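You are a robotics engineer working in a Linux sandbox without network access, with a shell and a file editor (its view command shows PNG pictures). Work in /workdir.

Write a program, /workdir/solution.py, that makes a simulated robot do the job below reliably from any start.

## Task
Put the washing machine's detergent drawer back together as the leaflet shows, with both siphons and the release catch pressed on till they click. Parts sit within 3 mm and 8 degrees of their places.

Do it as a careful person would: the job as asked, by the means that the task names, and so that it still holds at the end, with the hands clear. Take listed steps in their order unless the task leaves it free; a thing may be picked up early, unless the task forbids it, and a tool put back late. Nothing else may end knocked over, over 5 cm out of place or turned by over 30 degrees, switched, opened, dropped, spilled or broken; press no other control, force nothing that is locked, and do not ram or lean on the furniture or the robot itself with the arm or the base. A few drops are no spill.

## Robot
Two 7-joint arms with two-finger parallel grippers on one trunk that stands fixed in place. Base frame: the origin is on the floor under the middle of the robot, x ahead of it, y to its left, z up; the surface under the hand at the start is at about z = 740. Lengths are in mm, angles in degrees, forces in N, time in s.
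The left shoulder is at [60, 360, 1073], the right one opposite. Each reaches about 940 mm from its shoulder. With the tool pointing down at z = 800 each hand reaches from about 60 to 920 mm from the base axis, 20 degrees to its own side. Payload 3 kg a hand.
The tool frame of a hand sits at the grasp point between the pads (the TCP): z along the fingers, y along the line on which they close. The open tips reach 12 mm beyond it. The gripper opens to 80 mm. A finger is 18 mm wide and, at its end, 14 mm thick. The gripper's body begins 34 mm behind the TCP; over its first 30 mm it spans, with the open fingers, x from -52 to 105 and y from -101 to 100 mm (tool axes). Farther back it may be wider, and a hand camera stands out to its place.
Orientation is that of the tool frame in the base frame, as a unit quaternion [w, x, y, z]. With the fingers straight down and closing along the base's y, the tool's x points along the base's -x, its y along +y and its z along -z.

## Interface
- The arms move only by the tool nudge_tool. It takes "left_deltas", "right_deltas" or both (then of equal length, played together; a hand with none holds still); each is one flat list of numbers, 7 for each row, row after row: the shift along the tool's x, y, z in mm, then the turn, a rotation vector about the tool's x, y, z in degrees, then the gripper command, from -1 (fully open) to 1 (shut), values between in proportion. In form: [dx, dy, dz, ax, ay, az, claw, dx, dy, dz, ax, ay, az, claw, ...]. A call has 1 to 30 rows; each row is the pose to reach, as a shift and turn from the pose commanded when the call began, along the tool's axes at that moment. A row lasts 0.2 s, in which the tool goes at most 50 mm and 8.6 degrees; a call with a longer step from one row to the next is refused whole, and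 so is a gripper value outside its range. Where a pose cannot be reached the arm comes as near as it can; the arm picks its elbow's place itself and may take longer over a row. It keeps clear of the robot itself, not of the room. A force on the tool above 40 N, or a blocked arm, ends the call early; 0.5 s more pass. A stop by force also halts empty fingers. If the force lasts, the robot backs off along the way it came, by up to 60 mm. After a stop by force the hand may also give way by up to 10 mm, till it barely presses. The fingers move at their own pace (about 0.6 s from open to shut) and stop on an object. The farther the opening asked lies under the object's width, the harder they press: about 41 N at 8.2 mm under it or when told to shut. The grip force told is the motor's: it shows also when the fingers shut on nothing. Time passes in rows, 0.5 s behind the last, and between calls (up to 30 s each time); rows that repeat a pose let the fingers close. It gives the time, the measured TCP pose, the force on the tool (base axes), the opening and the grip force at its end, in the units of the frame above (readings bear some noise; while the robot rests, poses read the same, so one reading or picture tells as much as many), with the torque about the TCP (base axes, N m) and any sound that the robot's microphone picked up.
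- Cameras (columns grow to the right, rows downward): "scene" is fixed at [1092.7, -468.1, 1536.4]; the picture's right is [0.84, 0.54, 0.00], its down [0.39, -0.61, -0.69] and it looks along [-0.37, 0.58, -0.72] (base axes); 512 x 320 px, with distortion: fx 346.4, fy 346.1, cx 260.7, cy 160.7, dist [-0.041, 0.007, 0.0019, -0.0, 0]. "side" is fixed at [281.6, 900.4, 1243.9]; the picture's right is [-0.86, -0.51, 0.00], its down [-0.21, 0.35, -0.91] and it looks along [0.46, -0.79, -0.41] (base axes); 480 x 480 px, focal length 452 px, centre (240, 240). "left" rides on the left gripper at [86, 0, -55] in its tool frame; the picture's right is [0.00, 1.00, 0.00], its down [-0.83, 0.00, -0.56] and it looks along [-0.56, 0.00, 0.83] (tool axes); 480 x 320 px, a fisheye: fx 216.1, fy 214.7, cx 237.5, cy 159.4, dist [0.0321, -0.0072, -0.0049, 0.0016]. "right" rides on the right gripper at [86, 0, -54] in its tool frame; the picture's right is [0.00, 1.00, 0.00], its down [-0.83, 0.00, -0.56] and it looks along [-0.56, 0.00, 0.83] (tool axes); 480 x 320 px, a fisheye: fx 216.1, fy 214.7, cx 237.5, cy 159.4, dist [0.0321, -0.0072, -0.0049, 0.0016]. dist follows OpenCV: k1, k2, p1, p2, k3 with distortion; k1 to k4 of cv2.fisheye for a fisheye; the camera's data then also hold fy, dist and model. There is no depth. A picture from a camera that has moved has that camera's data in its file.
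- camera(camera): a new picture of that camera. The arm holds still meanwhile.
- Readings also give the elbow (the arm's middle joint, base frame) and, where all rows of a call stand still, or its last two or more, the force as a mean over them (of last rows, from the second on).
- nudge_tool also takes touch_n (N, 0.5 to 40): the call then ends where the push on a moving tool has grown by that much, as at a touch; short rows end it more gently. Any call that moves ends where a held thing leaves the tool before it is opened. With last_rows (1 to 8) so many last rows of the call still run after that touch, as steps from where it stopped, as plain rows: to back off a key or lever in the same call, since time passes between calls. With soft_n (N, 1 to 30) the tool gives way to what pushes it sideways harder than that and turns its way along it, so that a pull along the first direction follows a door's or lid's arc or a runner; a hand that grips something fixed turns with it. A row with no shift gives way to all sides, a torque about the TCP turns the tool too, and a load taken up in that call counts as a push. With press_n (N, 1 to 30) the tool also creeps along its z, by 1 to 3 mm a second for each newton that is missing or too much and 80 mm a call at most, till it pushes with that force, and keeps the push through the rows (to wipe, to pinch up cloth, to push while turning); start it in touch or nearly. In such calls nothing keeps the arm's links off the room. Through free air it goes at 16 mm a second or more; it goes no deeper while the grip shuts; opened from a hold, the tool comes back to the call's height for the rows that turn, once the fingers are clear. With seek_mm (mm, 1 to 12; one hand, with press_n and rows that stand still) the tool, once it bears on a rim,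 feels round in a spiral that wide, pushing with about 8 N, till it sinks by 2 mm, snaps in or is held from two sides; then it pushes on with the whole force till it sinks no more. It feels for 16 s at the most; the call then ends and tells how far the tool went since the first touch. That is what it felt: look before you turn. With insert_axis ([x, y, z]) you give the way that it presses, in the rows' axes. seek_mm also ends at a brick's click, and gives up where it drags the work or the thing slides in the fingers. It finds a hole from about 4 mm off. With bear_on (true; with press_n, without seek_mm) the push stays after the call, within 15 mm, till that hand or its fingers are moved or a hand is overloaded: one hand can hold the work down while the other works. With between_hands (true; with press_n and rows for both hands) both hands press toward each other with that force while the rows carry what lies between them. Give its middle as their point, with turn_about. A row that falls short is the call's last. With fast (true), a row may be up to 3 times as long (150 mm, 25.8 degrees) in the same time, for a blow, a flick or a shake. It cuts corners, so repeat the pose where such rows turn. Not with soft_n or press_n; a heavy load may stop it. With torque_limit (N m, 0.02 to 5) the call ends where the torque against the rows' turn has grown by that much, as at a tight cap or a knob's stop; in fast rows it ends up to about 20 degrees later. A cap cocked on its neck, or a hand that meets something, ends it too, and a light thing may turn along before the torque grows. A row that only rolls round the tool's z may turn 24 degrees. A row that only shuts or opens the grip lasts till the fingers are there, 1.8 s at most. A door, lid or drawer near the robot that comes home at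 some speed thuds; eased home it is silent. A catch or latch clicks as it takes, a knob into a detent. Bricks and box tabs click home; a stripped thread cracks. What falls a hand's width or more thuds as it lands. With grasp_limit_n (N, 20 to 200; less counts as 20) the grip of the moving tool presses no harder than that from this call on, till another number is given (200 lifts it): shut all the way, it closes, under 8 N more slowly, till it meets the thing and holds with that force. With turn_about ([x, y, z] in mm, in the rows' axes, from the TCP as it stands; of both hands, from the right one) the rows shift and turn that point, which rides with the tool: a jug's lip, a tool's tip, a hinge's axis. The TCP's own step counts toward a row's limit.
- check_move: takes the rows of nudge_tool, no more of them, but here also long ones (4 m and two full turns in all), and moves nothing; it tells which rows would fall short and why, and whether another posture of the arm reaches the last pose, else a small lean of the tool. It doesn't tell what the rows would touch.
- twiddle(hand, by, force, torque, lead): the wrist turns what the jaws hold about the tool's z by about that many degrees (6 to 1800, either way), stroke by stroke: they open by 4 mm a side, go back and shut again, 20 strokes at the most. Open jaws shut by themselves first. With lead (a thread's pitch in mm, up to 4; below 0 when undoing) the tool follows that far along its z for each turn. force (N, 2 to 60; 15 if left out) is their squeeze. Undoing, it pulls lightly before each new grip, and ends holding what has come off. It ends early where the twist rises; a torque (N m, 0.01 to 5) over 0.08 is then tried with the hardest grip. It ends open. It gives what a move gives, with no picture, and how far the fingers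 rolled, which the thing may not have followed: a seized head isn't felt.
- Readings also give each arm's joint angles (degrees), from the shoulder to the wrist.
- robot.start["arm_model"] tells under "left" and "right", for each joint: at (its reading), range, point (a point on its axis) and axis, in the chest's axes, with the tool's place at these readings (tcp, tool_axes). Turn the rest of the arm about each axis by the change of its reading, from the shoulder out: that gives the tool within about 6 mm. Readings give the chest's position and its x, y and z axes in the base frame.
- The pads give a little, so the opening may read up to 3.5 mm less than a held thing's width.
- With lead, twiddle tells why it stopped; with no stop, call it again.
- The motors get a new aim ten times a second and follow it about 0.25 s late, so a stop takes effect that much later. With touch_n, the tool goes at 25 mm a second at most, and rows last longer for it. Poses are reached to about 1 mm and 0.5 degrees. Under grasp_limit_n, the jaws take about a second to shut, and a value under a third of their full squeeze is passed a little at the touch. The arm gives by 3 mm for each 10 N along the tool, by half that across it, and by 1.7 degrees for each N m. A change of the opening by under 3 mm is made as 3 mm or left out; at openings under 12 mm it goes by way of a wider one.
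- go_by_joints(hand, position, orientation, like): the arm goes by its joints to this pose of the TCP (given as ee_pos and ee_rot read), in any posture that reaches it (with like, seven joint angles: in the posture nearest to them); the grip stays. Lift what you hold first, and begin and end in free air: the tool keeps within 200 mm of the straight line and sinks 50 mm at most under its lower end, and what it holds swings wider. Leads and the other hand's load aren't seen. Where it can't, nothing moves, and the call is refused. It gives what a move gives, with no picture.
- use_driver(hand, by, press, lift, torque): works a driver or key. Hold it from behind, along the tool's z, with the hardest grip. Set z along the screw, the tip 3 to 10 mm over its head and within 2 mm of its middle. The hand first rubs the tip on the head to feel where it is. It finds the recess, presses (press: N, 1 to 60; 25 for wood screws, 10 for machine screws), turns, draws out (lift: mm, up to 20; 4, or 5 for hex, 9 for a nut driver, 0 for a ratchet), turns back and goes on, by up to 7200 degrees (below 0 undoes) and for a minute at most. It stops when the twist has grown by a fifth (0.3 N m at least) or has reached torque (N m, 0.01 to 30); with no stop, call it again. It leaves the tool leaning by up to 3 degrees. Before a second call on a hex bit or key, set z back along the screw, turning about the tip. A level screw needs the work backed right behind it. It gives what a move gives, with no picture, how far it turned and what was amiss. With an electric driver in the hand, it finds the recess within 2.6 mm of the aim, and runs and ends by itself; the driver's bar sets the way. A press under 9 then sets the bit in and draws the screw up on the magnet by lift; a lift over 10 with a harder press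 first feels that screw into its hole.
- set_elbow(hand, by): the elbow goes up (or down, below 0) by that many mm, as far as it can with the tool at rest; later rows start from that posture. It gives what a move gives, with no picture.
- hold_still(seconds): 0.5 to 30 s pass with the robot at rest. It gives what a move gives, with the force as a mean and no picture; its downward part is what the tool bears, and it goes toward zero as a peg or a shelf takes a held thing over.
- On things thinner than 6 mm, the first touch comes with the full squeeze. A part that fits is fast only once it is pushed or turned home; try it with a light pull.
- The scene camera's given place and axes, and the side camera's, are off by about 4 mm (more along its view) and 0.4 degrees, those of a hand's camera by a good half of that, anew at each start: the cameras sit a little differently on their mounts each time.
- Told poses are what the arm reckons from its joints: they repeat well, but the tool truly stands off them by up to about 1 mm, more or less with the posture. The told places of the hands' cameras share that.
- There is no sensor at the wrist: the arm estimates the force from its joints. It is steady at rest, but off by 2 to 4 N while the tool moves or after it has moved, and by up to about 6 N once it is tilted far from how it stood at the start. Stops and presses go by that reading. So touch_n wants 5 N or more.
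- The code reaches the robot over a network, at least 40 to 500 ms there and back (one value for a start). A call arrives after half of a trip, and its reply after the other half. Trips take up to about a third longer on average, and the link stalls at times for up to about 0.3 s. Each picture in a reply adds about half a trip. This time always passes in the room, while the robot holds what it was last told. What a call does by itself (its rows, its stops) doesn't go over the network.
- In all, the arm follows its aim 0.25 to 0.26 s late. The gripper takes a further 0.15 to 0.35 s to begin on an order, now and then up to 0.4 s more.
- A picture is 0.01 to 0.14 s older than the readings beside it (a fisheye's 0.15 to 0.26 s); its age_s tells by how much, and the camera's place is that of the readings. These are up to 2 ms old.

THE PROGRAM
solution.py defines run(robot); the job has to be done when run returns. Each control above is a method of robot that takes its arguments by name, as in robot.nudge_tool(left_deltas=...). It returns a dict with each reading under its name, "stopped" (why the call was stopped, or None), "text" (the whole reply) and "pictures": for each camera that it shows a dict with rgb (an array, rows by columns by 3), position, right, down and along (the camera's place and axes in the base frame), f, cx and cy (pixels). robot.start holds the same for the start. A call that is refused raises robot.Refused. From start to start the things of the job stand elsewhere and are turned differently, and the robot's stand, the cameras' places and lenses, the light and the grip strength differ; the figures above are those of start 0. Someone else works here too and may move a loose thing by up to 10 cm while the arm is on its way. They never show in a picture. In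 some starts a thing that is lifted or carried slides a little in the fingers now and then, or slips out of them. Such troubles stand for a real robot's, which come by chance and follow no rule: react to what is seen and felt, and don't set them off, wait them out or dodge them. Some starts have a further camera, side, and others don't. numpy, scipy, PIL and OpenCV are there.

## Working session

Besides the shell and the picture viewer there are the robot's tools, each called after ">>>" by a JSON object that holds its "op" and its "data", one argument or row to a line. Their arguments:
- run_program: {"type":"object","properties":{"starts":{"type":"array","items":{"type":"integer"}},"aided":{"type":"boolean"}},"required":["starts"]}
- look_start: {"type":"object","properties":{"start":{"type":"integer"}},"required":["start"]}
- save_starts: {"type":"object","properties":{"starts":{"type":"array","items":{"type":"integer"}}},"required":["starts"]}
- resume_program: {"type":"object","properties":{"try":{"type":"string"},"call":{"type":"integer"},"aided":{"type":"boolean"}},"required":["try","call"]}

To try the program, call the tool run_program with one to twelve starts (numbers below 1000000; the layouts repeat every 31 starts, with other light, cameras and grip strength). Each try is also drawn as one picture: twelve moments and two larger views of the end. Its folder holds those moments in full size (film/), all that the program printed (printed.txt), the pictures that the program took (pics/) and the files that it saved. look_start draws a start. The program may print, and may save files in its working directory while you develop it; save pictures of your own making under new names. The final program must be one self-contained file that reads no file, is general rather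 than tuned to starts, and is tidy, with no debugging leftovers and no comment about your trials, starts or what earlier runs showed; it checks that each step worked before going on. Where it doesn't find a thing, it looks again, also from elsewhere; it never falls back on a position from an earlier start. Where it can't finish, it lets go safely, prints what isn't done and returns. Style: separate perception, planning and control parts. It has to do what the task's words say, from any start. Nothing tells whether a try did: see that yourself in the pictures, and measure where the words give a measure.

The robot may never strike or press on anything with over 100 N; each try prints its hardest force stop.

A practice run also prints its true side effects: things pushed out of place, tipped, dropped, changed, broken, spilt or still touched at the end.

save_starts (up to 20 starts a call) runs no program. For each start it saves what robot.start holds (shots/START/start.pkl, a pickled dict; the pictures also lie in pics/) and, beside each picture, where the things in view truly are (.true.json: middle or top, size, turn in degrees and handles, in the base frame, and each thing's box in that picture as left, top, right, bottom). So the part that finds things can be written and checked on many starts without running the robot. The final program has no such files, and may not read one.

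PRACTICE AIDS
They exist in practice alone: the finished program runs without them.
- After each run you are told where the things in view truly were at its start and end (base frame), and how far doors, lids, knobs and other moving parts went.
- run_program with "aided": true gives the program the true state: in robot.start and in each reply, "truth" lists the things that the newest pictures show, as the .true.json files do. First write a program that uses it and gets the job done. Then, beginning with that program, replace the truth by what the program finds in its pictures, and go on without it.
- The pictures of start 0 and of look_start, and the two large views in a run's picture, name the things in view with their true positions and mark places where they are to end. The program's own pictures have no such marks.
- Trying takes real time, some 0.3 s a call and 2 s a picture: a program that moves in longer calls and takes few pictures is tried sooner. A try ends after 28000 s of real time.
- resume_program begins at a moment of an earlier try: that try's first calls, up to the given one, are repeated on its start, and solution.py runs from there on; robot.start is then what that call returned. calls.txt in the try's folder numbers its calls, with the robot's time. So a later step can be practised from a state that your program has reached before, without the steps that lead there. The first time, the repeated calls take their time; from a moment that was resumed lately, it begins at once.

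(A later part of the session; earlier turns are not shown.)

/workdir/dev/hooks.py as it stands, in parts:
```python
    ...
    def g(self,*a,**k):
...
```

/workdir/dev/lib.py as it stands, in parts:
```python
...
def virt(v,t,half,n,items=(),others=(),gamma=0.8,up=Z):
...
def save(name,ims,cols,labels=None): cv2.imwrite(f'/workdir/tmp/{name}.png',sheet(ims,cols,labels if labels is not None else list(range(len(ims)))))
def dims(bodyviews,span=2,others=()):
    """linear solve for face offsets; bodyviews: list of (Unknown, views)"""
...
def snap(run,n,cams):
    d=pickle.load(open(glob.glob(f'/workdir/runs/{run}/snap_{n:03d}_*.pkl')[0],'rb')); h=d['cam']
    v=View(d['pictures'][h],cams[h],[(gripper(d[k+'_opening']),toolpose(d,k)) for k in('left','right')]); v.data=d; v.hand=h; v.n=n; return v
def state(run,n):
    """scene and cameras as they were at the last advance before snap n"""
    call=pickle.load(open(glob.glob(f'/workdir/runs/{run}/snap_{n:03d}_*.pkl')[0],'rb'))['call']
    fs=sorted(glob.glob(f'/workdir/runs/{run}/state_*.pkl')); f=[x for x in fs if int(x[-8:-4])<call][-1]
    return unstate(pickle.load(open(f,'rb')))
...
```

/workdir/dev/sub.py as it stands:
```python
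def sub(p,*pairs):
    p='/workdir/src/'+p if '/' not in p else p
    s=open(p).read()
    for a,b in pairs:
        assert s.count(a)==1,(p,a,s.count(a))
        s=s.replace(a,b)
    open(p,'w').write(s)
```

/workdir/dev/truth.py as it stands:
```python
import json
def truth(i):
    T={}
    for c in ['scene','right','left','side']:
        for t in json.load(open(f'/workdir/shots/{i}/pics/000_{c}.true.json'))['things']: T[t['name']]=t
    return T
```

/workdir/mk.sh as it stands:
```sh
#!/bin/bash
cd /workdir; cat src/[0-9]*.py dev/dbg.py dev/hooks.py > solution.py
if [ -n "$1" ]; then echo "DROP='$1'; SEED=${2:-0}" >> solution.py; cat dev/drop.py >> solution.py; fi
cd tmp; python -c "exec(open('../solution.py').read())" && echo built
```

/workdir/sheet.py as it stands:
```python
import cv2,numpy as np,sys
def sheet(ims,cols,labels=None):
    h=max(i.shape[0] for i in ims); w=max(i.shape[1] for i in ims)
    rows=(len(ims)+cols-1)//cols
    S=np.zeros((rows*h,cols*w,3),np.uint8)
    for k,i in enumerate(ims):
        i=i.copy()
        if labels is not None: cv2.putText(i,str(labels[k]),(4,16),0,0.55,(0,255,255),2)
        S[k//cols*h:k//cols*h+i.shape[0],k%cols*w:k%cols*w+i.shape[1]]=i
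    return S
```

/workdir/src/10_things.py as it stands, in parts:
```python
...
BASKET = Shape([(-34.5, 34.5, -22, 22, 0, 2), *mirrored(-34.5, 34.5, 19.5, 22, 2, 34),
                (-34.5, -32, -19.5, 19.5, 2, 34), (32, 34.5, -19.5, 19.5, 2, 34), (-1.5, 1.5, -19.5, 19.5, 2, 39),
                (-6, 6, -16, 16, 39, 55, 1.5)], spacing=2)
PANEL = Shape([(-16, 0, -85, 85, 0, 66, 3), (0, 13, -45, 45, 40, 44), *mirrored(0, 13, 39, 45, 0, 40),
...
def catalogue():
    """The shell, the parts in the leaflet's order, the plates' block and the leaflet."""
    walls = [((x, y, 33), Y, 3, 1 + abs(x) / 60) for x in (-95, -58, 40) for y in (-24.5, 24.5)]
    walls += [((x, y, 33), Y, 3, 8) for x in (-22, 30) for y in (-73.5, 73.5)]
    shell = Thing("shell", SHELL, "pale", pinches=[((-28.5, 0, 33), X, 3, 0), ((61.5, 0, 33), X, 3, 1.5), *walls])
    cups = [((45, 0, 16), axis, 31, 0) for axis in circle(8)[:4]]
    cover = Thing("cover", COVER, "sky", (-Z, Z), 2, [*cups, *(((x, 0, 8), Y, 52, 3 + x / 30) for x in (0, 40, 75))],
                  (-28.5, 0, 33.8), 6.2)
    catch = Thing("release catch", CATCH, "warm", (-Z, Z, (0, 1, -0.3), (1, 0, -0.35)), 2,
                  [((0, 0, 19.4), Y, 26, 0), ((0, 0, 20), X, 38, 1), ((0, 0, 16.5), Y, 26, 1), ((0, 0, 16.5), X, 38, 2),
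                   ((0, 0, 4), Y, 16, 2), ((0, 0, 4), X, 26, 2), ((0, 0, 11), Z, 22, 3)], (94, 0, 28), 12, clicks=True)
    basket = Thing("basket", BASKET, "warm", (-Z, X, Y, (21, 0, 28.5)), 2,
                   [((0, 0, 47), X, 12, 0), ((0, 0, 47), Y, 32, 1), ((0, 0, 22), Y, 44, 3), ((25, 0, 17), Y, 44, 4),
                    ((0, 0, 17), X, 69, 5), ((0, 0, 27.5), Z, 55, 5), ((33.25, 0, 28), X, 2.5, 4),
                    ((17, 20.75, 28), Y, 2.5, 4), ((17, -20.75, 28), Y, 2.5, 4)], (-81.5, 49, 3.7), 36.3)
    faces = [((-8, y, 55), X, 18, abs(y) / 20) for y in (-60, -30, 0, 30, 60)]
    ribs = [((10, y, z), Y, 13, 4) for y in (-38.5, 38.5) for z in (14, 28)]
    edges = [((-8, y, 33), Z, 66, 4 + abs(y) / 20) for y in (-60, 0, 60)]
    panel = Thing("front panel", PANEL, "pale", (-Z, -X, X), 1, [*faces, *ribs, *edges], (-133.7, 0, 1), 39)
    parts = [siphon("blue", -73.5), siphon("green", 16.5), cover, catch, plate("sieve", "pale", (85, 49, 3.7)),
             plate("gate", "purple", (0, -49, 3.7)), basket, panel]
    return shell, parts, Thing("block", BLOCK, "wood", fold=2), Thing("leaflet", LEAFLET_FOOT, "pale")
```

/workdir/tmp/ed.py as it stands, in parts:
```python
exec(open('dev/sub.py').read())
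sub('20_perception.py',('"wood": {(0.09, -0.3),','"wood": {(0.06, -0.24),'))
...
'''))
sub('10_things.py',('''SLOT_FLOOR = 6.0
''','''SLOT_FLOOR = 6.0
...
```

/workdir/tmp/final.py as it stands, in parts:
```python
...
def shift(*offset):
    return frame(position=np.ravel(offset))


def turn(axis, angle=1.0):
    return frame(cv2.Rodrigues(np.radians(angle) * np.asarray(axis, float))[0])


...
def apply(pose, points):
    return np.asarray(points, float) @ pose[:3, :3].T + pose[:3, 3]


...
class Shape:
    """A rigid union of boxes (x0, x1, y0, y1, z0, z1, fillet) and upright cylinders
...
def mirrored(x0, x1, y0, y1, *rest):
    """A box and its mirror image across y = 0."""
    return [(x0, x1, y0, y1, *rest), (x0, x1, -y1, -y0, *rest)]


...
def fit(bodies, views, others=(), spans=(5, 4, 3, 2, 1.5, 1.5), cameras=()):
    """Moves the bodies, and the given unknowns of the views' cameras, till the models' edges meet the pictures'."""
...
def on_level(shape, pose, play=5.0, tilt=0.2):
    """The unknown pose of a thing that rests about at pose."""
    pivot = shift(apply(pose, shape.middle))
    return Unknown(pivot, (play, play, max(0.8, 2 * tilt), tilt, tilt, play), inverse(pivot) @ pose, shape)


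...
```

View /workdir/tmp/bk.png

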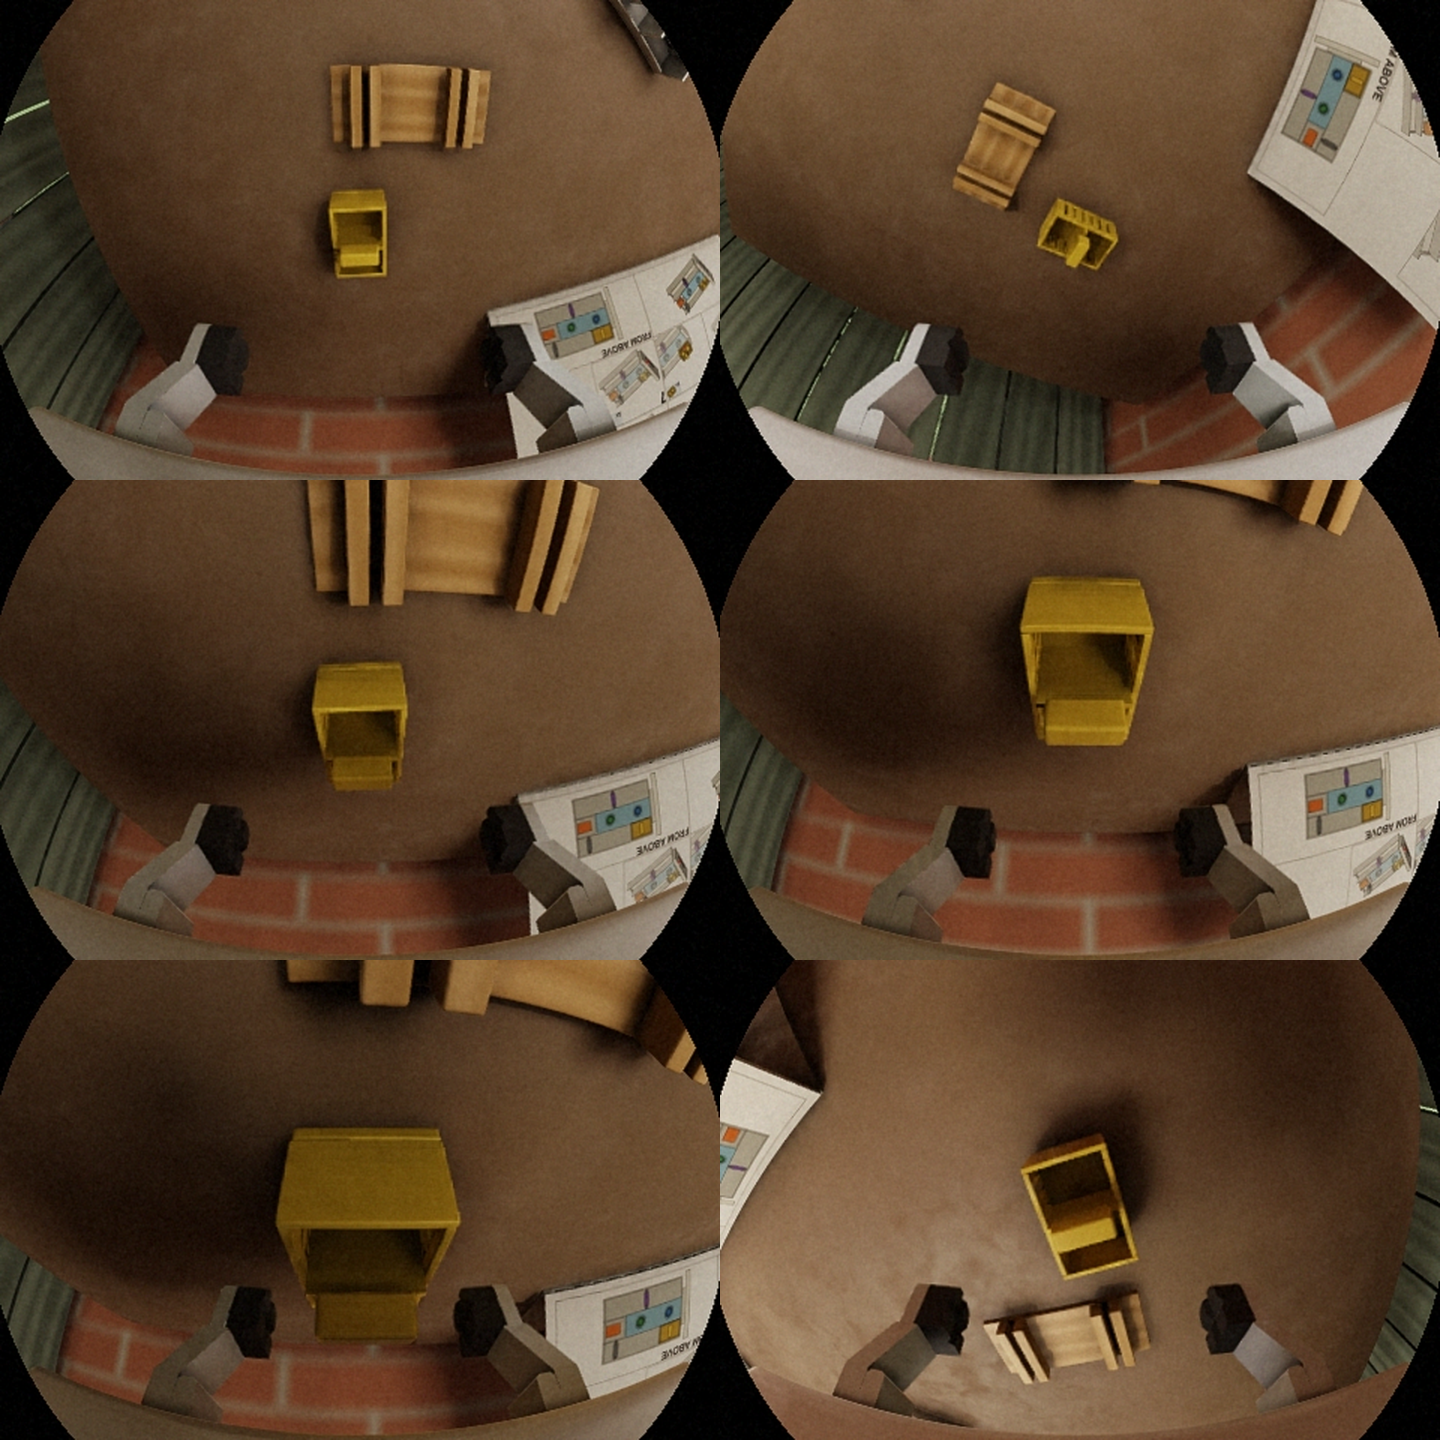

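```bash
cd /workdir && cat dev/lib.py | head -80; cat src/27_scene.py
```

```text
import glob,pickle,sys,os
os.environ.setdefault('OPENBLAS_NUM_THREADS','1')
sys.path+=['/workdir','/workdir/dev']
_src=''.join(open(f).read() for f in sorted(glob.glob('/workdir/src/[0-9]*.py')))
open('/workdir/tmp/all.py','w').write(_src)
exec(compile(_src,'/workdir/tmp/all.py','exec'))
from sheet import sheet
def toolpose(d,h):
    q=d[h+'_ee_rot']; return frame(Rotation.from_quat([q[1],q[2],q[3],q[0]]).as_matrix(),d[h+'_ee_pos'])
CAM=frame(np.array([[0,1,0],[-0.8267,0,-0.5625],[-0.5625,0,0.8267]]).T,(86,0,-54.5))
def newmounts(): return {'left':Camera(frame(CAM[:3,:3],(84.96,-1.74,-55.76))),'right':Camera(frame(CAM[:3,:3],(85.43,-0.25,-53.68)))}
def load(run,tag='',mounts=None):
    mounts=mounts or newmounts(); V=[]
    for f in sorted(glob.glob(f'/workdir/runs/{run}*/snap_*{tag}*.pkl')):
        d=pickle.load(open(f,'rb')); h=d['cam']
        v=View(d['pictures'][h],mounts[h],[(gripper(d[k+'_opening']),toolpose(d,k)) for k in('left','right')]); v.data=d; v.hand=h; V.append(v)
    return V
def virt(v,t,half,n,items=(),others=(),gamma=0.8,up=Z):
    t=np.asarray(t,float); c=v.pose[:3,3]; a=unit(t-c); ex=unit(np.cross(a,up)); ey=np.cross(a,ex)
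    hw,hh=half if isinstance(half,tuple) else (half,half); res=2*hw/n
    u,w=np.meshgrid(np.arange(-hw,hw,res),np.arange(-hh,hh,res))
    px=v.project(t+u[...,None]*ex+w[...,None]*ey)[0].astype(np.float32)
    im=cv2.remap(v.rgb[...,::-1].copy(),px,None,cv2.INTER_CUBIC); im=(255*(im/255.)**gamma).astype(np.uint8)
    for k,(shape,pose) in enumerate(items):
        p=apply(pose,shape.outline(apply(inverse(pose),c))[0]); p=p[v.sees(p,[*others,*(x for j,x in enumerate(items) if j!=k)])]
        q=(p-c)/((p-c)@a)[:,None]*np.linalg.norm(t-c)
        for x,y in zip((q@ex+hw)/res,(q@ey+hh)/res): cv2.circle(im,(int(round(x*4)),int(round(y*4))),4,[(0,0,255),(255,0,255),(0,255,0)][k%3],-1,cv2.LINE_AA,2)
    return im
def save(name,ims,cols,labels=None): cv2.imwrite(f'/workdir/tmp/{name}.png',sheet(ims,cols,labels if labels is not None else list(range(len(ims)))))
def dims(bodyviews,span=2,others=()):
    """linear solve for face offsets; bodyviews: list of (Unknown, views)"""
    sh=bodyviews[0][0].shape; nb=len(sh.boxes); n=6*nb+7*len(sh.cylinders)
    A=np.eye(n)/3**2; b=np.zeros(n)
    for body,views in bodyviews:
      for v in views:
        t=edge_terms(body,v,others,span)
        if t is None: continue
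        off,cl,jb,_,idx,_=t; E=sh.edges[idx]; m=jb[:,:3]@body.tail[:3,:3]; J=np.zeros((len(off),n))
        for i,e in enumerate(E):
            o=int(e[13])
            if o<0: continue
            if o<nb:
                for nn in (e[6:9],e[9:12]):
                    ax=int(np.abs(nn).argmax()); J[i,6*o+2*ax+(nn[ax]>0)]=m[i,ax]
            else:
                k=6*nb+7*(o-nb); J[i,k:k+2]=m[i,:2]
                if not e[6:9].any(): J[i,k+2]=np.linalg.norm(m[i])
                else:
                    J[i,k+3+(e[8]>0)]=m[i,2]; c=sh.cylinders[o-nb]; rad=unit(np.r_[e[:2]-c[:2],0])
                    J[i,k+2 if rad@e[9:12]>0 else k+5+(e[8]>0)]=m[i]@rad
        w=cl/(1+(off/(0.5*span))**2)**2; A+=(J.T*w)@J; b+=(J.T*w)@off
    x=np.linalg.solve(A,b); s=np.sqrt(np.diag(np.linalg.inv(A)))
    f=lambda v,k: f'{v+x[k]:7.1f}'+(' ' if s[k]<.3 else '~' if s[k]<1 else '?')
    for o,bx in enumerate(sh.boxes): print('box',o,*[f(bx[k],6*o+k) for k in range(6)],'  d',np.round(x[6*o:6*o+6],1))
    for o,c in enumerate(sh.cylinders): print('cyl',o,*[f(c[k],6*nb+7*o+k) for k in range(7)])
np.set_printoptions(suppress=True,precision=2,linewidth=170)
_d=open('/workdir/dev/dbg.py').read(); exec(_d[_d.index('def tpose'):])
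from truth import truth
def startviews(i):
    d=pickle.load(open(f'/workdir/shots/{i}/start.pkl','rb')); m=newmounts(); V=[]
    for h in ('left','right'):
        v=View(d['pictures'][h],m[h],[(gripper(d[k+'_opening']),toolpose(d,k)) for k in('left','right')]); v.data=d; v.hand=h; V.append(v)
    return V
class FakeRobot:
    def __init__(s,i): s.start=pickle.load(open(f'/workdir/shots/{i%31}/start.pkl','rb'))
def snap(run,n,cams):
    d=pickle.load(open(glob.glob(f'/workdir/runs/{run}/snap_{n:03d}_*.pkl')[0],'rb')); h=d['cam']
    v=View(d['pictures'][h],cams[h],[(gripper(d[k+'_opening']),toolpose(d,k)) for k in('left','right')]); v.data=d; v.hand=h; v.n=n; return v
def state(run,n):
    """scene and cameras as they were at the last advance before snap n"""
    call=pickle.load(open(glob.glob(f'/workdir/runs/{run}/snap_{n:03d}_*.pkl')[0],'rb'))['call']
    fs=sorted(glob.glob(f'/workdir/runs/{run}/state_*.pkl')); f=[x for x in fs if int(x[-8:-4])<call][-1]
    return unstate(pickle.load(open(f,'rb')))
def unstate(s):
    sc=_SC; cams=newmounts()
    for t in [*sc.things,sc.leaflet]: t.pose=s['poses'][t.name]
    for t in sc.things: t.facing=s['facing'][t.name]
    sc.by={t.name:t for t in sc.things}; sc.seated={sc.by[k]:v for k,v in s['seated'].items()}; sc.low,sc.high=s['low'],s['high']
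    for h in cams: cams[h].mount.__dict__.update(s['mounts'][h]); cams[h].told=cams[h].mount.tail; cams[h].table_tints=list(s['tints'][h])
    sc.hold=s['hold']
class Scene:
    """What is known about the things on the table; a thing's pose is None while it is lost."""

    def __init__(self):
        self.shell, self.parts, self.block, self.leaflet = catalogue()
        # The order of the search: distinct tints before faint ones, and large things before small ones.
        others = sorted([*self.parts, self.block], key=lambda t: (t.tint in ("pale", "wood"), -t.shape.radius))
        self.things = [self.shell, *others]
        self.seated = {}
        self.low, self.high = np.array([420.0, -750.0]), np.array([1100.0, 750.0])

    @property
    def due(self):
        """The part whose turn it is."""
        return next((part for part in self.parts if part not in self.seated), None)

    def load(self, thing):
        """The thing and what goes along with it."""
        return [thing, *(self.seated if thing is self.shell else ())]

    @staticmethod
    def rests_on(thing, other):
        """Whether a thing's middle is over or within the other."""
        offset = apply(inverse(other.pose), thing.middle) - other.shape.middle
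        return np.all(np.abs(offset[:2]) < other.shape.size[:2] / 2)

    def solids(self, *without):
        """The shape, pose and tint of each known thing."""
        solids = [(t.shape, t.pose, t.tint) for t in self.things if t.pose is not None and t not in without]
        if self.leaflet.pose is not None:
            solids += [(LEAFLET_BOARD, self.leaflet.pose @ LEAFLET_LEAN, None), (LEAFLET_FOOT, self.leaflet.pose, None)]
        return solids

    def backdrop(self, *without):
        """The solids, the coloured discs in the shell and the floor around the table."""
        (x, right), left = self.low + 10, self.high[1] - 10
        floor = Shape([(x - 150, x, right, left, -1, 0), (x - 150, 1200, right - 150, right, -1, 0),
                       (x - 150, 1200, left, left + 150, -1, 0)])
        others = [*self.solids(*without), (floor, shift(0, 0, TABLE), None)]
        if self.shell.pose is not None and self.shell not in without:
            others += [(DISC, self.shell.pose @ part.seat, part.tint) for part in self.parts if part.shape is SIPHON]
        return others

    def put(self, thing, pose):
        """Notes a thing's pose; the shell takes its seated parts along."""
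        thing.pose = pose
        if thing is self.shell:
            for part, seat in self.seated.items():
                part.pose = None if pose is None else pose @ seat

    def chart(self, views):
        """Finds the table's edges, the leaflet and all the things, and how the cameras sit on their mounts."""
        cameras = list(dict.fromkeys(view.camera for view in views))
        for camera in cameras:
            camera.calibrate([view for view in views if view.camera is camera])
        self.low, self.high = table_top(views)
        guesses = [guess for y in (-260, 0, 260) for guess in
                   slide(self.leaflet, [shift(970, y, TABLE) @ turn(Z, a) for a in range(-21, 22, 3)], 130, views, [])]
        face = on_level(LEAFLET_FACE, max(guesses, key=lambda guess: guess.evidence).pose @ LEAFLET_LEAN, play=15)
        fit([face], views, spans=(14, 12, 10, 8, 6, 4, 3, 2))
        self.leaflet.pose = face.pose @ inverse(LEAFLET_LEAN)
        for things in (self.things[:2], self.things[2:]):
            for thing in things:
                self.locate(thing, views)
            known = [thing for thing in self.things if thing.pose is not None]
            bodies = [on_level(thing.shape, thing.pose) for thing in known]
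            fit([face, *bodies], views, spans=(5, 4, 3, 2, 1.5),
                cameras=[*(view.own for view in views), *(camera.mount for camera in cameras)])
            self.leaflet.pose = face.pose @ inverse(LEAFLET_LEAN)
            for thing, body in zip(known, bodies):
                thing.pose = body.pose

    def sightings(self, thing, views, centre=None, reach=170, heights=(8, 22, 36, 50)):
        """Where the views may show a thing, around centre or on the whole table."""
        low, high = self.low + 15, self.high - 15
        if centre is not None:
            low, high = np.maximum(low, centre[:2] - reach), np.minimum(high, centre[:2] + reach)
        return blobs(thing, low, high, heights, views, self.backdrop(thing))

    def hints(self, thing):
        """Poses that the other things suggest, since the plates may stand in the block's slots."""
        if thing is self.block:
            plates = [part.pose for part in self.parts if part.shape is PLATE and part.pose is not None]
            return [upright(pose) @ shift(slot[0, 3], 0, 0) for pose in plates for slot in SLOTS]
        if thing.shape is PLATE and self.block.pose is not None:
            return [self.block.pose @ slot for slot in SLOTS]
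        return []

    def locate(self, thing, views, centre=None):
        """Looks for a thing that rests on the table in one of its usual ways. Returns whether it was found."""
        others, solids = self.backdrop(thing), self.solids(thing)
        guesses = [polish(thing, pose, best_views(views, pose[:3, 3]), others) for pose in self.hints(thing)]
        for place in self.sightings(thing, views, centre, heights=[min(thing.shape.middle[2], 30)]):
            if not any(guess.sound and guess.edges > 0.5 for guess in guesses):
                guesses.append(search(thing, place, best_views(views, place), others))
        LAST.extend(guesses)
        guesses = [guess for guess in guesses if guess.sound]
        if guesses:
            self.put(thing, max(guesses, key=lambda guess: guess.merit * plausibility(thing, guess.pose, solids)).pose)
            thing.facing = 0.0
        return bool(guesses)

    def scrutinise(self, part, views, place):
        """Looks for a part that may lie in any way in close views of a place. Returns whether it was found."""
        others, solids = self.backdrop(part), self.solids(part)
        place, *_ = *self.sightings(part, views, place, 40), place
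        usual = search(part, place, views, others)
        guesses = [guess for guess in (usual, *search_askew(part, place, views, others)) if guess.sound]
        merits = [guess.merit * plausibility(part, guess.pose, solids, guess is usual) for guess in guesses]
        LAST.extend([usual, *(guesses[k] for k in np.argsort(merits)[::-1][:3])])
        if guesses:
            part.pose, part.facing = guesses[np.argmax(merits)].pose, 0.0
            if part.shape is SIPHON and abs(part.pose[2, 2]) < 0.95:
                part.pose = part.pose @ turn(Z, heading(-part.pose[2]))
            self._orient(part, views, others)
        return bool(guesses)

    def doubts(self, thing, views):
        """Whether the views have a thing's place in sight, and don't show it there."""
        others, points = self.backdrop(thing), apply(thing.pose, thing.shape.corners)
        views = [view for view in best_views(views, thing.middle) if view.sees(points, others, 0).mean() > 0.4]
        if not views or np.linalg.norm(views[0].eye - thing.middle) > 420:
            return False
        guess = polish(thing, thing.pose, views, others, play=1.5)
        LAST.append(guess)
        return not guess.sound

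    @staticmethod
    def _orient(thing, views, others):
        """Weighs which way round a reversible thing is, and reverses its pose if need be."""
        if thing.reversal is not None:
            thing.facing = min(thing.facing + sum(bore_side(thing.pose, view, others) for view in views), 1.5)
            if thing.facing < 0:
                thing.pose, thing.facing = thing.pose @ thing.reversal, -thing.facing

    def track(self, thing, view):
        """Renews a thing's pose from a close view. Returns whether that shows it about where it was."""
        others = self.backdrop(thing)
        guess = polish(thing, thing.pose, [view], others, play=1.5)
        moved = refine(thing, thing.pose, 20, [view], others)
        LAST.extend([guess, moved])
        if moved.sound and moved.edges > guess.edges + 0.12:
            guess = moved
        if guess.edges < least_quality(thing.shape) or guess.skin < 0.13:
            return False
        self.put(thing, guess.pose)
        self._orient(thing, [view], others)
        return True

    def gauge(self, hold, tool, views):
        """Measures how a thing sits in the hand from the hand's view and, given a second view, where the shell is.

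        Returns whether they show clearly."""
        thing, with_shell = hold.thing, len(views) > 1
        others = self.solids(thing, *([self.shell] if with_shell else []))
        bodies = [on_level(SHELL, upright(self.shell.pose))] if with_shell else []
        cameras = [view.own for view in views[1:]]
        if with_shell:
            fit(bodies, views, [*others, (thing.shape, tool @ hold.grasp)], spans=(8, 6, 4))
            fit(bodies, views, [*others, (thing.shape, tool @ hold.grasp)], spans=(4, 3, 2), cameras=cameras)
        around = [*others, *((body.shape, body.pose) for body in bodies)]

        def attempt(side, drop, swing, sigma=(4, 0.3, 4, 2, 4.5, 2), spans=(6, 5, 4, 3, 2, 1.5)):
            down = unit(0.01 * Z - tool[2, :3] * (1, 0, 1))
            slid = shift(side * np.cross(Y, down) + drop * down) @ turn(Y, swing)
            body = Unknown(tool, sigma, slid @ hold.grasp, thing.shape)
            fit([body], views, around, spans)
            return body.quality * (0.4 + 0.6 * skin(thing, body.pose, views, around)), body
        merit, held = attempt(0, 0, 0, (1, 0.3, 1, 0.5, 1.5, 0.5), (3.5, 3, 2, 1.5))
        starts = [(0, 0)] if merit > 0.42 else [(0, 0), (-5, 0), (5, 0), (0, -12), (0, 12)]
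        attempts = [attempt(side, drop, swing) for side, swing in starts for drop in range(-3, 16, 3)]
        best, slid = max(attempts, key=lambda pair: pair[0])
        LAST.append((merit, best, held.count))
        bodies.insert(0, slid if best > merit + 0.02 + 1 / len(views) / np.sqrt(held.count + 5) else held)
        fit(bodies, views, others, spans=(2, 1.5, 1.5, 1.2), cameras=cameras)
        LAST.append([(round(b.quality, 2), b.count, b.delta.round(1), b.spread.round(1)) for b in bodies] + [c.delta.round(1) for c in cameras])
        if any(body.quality < least_quality(body.shape) for body in bodies):
            return False
        if skin(thing, bodies[0].pose, views, around) < 0.18:
            return False
        thing.pose = bodies[0].pose
        self._orient(thing, views, around)
        hold.grasp = inverse(tool) @ thing.pose
        if with_shell:
            self.put(self.shell, bodies[1].pose)
        return True

    def misfit(self, part, seat, views):
        """How far a released part is from its seat, in mm and degrees; None if the views don't show it near there."""
        shell, others = on_level(SHELL, upright(self.shell.pose)), self.solids(part, self.shell)
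        cameras = [view.own for view in views[1:]]
        fit([shell], views, [*others, (part.shape, self.shell.pose @ seat)], spans=(6, 4, 3, 2), cameras=cameras)
        starts = [on_level(part.shape, raised(shell.pose @ seat, height), 1, 1)
                  for height in np.arange(0, part.entry + 3, 3.5)]
        for start in starts:
            fit([start], views, [*others, (SHELL, shell.pose)], spans=(3, 2, 1.5))
        body = max(starts, key=lambda start: start.quality + 0.06 * (start is starts[0]))
        fit([body, shell], views, others, spans=(2, 1.5, 1.5), cameras=cameras)
        LAST.append([round(b.quality, 2) for b in starts])
        LAST.append([(round(b.quality, 2), b.count, b.delta.round(1), b.spread.round(1)) for b in (body, shell)])
        if min(body.quality, shell.quality) < 0.25:
            return None
        self.put(self.shell, shell.pose)
        part.pose = body.pose
        return apart(shell.pose @ seat @ shift(part.shape.middle), body.pose @ shift(part.shape.middle))


LAST=[]
```

```bash
cd /workdir && tail -5 dev/lib.py; cat > dev/t60.py <<'P'
exec(open('/workdir/dev/lib.py').read())
run='023_start203'
r=state(run,88); sc,cams=r if isinstance(r,tuple) else (r,None)
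b=sc.by['basket']
V=[snap(run,n,cams) for n in (87,88,89,94,95,96,101,102,103,108,109,110)]
pose=shift(896,-389.4,740.5)@turn(Z,3)
for top in (39,41,43):
    sh=Shape([(-34.5, 34.5, -22, 22, 0, 2), *mirrored(-34.5, 34.5, 19.5, 22, 2, 34),
                (-34.5, -32, -19.5, 19.5, 2, 34), (32, 34.5, -19.5, 19.5, 2, 34), (-1.5, 1.5, -19.5, 19.5, 2, top),
                (-6, 6, -16, 16, top, 55, 1.5)], spacing=2)
    bv=[]
    for k in range(0,12,3):
        body=on_level(sh,pose); fit([body],V[k:k+3],[],spans=(4,3,2,1.5)); bv.append((body,V[k:k+3]))
    print(top,[round(x[0].quality,2) for x in bv]); dims(bv,2.5)
ims=[virt(v,(896,-389.4,775),45,420,[(sh,bv[i//3][0].pose)][:0]) for i,v in enumerate(V[:6])]
save('bk',ims,3)
P
python dev/t60.py
```

```text
    for v,o,m in zip(V,c['own'],c['mount']): v.own.delta=o; v.mount.delta=m
    for t in [*sc.things,sc.leaflet]: t.pose=c['poses'][t.name]
    sc.by={t.name:t for t in sc.things}; sc.low,sc.high=c['low'],c['high']
    return sc,V
RUNS=[f'011_start{i}' for i in range(31,42)]+['009_start19','009_start27','012_start34','012_start36','012_start51']
39 [np.float64(0.59), np.float64(0.58), np.float64(0.57), np.float64(0.58)]Traceback (most recent call last):
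  File "/workdir/dev/t60.py", line 14, in <module>
    print(top,[round(x[0].quality,2) for x in bv]); dims(bv,2.5)
                                                    ~~~~^^^^^^^^
  File "<string>", line 38, in dims
ValueError: not enough values to unpack (expected 6, got 5)
```

```bash
cd /workdir && sed -i 's/; dims(bv,2.5)//' dev/t60.py && python dev/t60.py
```

```text
39 [np.float64(0.59), np.float64(0.58), np.float64(0.57), np.float64(0.58)]
41 [np.float64(0.59), np.float64(0.59), np.float64(0.57), np.float64(0.6)]
43 [np.float64(0.58), np.float64(0.57), np.float64(0.56), np.float64(0.58)]
```

View /workdir/tmp/bk.png

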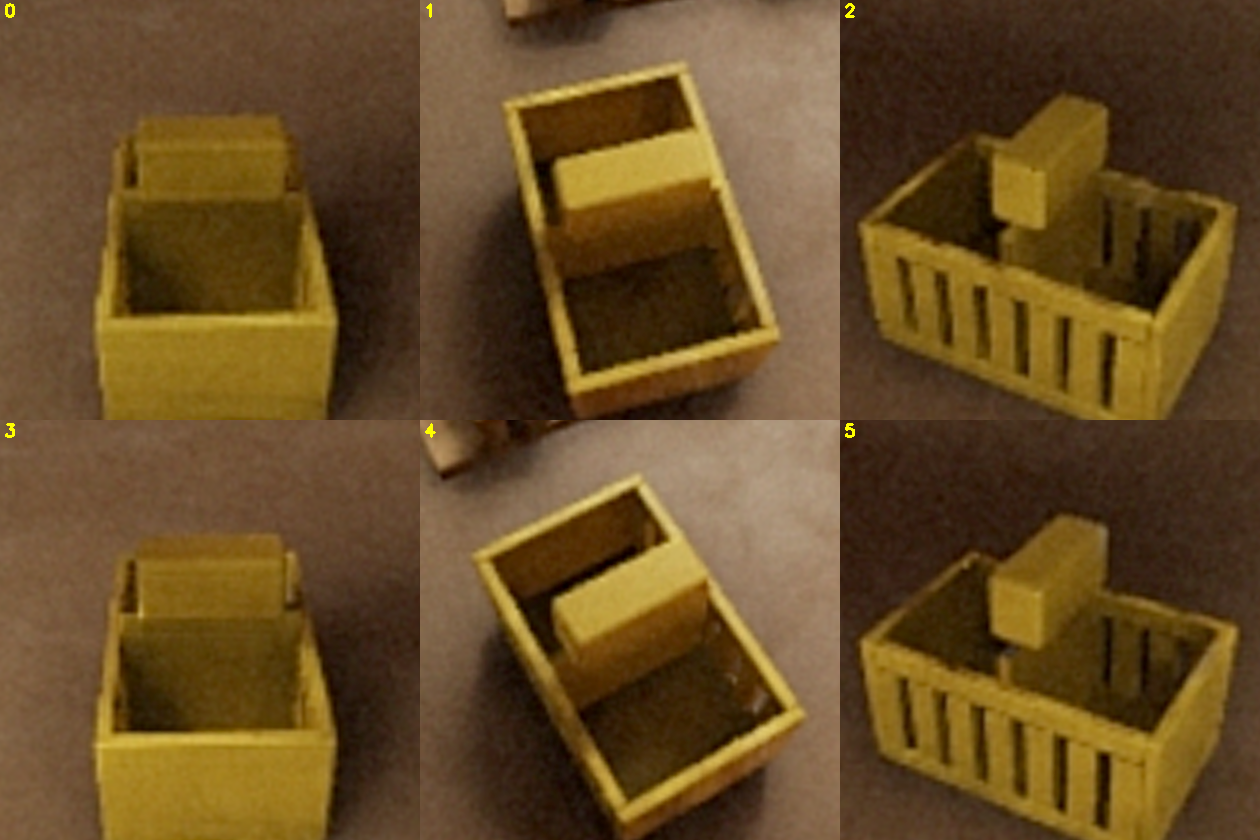

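```bash
cd /workdir && python - <<'P'
exec(open('dev/sub.py').read())
sub('10_things.py',("(-1.5, 1.5, -19.5, 19.5, 2, 39),\n                (-6, 6, -16, 16, 39, 55, 1.5)]","(-1.5, 1.5, -19.5, 19.5, 2, 41),\n                (-6, 6, -16, 16, 41, 55, 1.5)]"),
("((0, 0, 47), Y, 32, 1)","((0, 0, 50), Y, 32, 1)"))
P
cat > dev/t61.py <<'P'
exec(open('/workdir/dev/lib.py').read())
b=catalogue()[1][6]; g=b.grasps
for k in np.flatnonzero(g.widths==32):
    t=g.tools[k]
    if t[1,1]>0 and t[2,2]<-0.6:
        tips=apply(t,np.array([[-9,0,12],[9,0,12.]]))
        s=np.linspace(tips[0],tips[1],50); m=np.abs(s[:,0])<2.5
        print(round(np.degrees(np.arctan2(t[0,2],-t[2,2]))),t[:3,3].round(1),round(g.costs[k],2),s[m,2].min().round(1) if m.any() else None)
P
python dev/t61.py
```

```text
0 [ 0.  0. 56.] 1.25 44.0
0 [ 0.   0.  58.2] 1.88 46.2
0 [ 0.   0.  59.6] 2.49 47.6
-10 [ 1.   0.  55.9] 1.25 43.5
-10 [ 1.4  0.  58.1] 1.88 45.7
-10 [ 1.7  0.  59.5] 2.49 47.2
-20 [ 2.1  0.  55.6] 1.25 42.8
-20 [ 2.8  0.  57.7] 1.88 45.1
-20 [ 3.3  0.  59. ] 2.49 46.6
-30 [ 3.   0.  55.2] 1.25 41.8
-30 [ 4.1  0.  57.1] 1.88 44.2
-30 [ 4.8  0.  58.3] 2.49 45.8
-40 [ 5.3  0.  56.3] 1.88 43.0
-40 [ 6.2  0.  57.4] 2.49 45.0
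-50 [ 6.3  0.  55.3] 1.88 41.2
-50 [ 7.4  0.  56.2] 2.49 43.5
50 [-6.3  0.  55.3] 1.88 41.2
50 [-7.4  0.  56.2] 2.49 43.5
40 [-5.3  0.  56.3] 1.88 43.0
40 [-6.2  0.  57.4] 2.49 45.0
30 [-3.   0.  55.2] 1.25 41.8
30 [-4.1  0.  57.1] 1.88 44.2
30 [-4.8  0.  58.3] 2.49 45.8
20 [-2.1  0.  55.6] 1.25 42.8
20 [-2.8  0.  57.7] 1.88 45.1
20 [-3.3  0.  59. ] 2.49 46.6
10 [-1.   0.  55.9] 1.25 43.5
10 [-1.4  0.  58.1] 1.88 45.7
10 [-1.7  0.  59.5] 2.49 47.2
```

```bash
cd /workdir && ./mk.sh && ls -la solution.py
```

```text
built
-rw-r--r-- 1 agent agent 117780 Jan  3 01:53 solution.py
```

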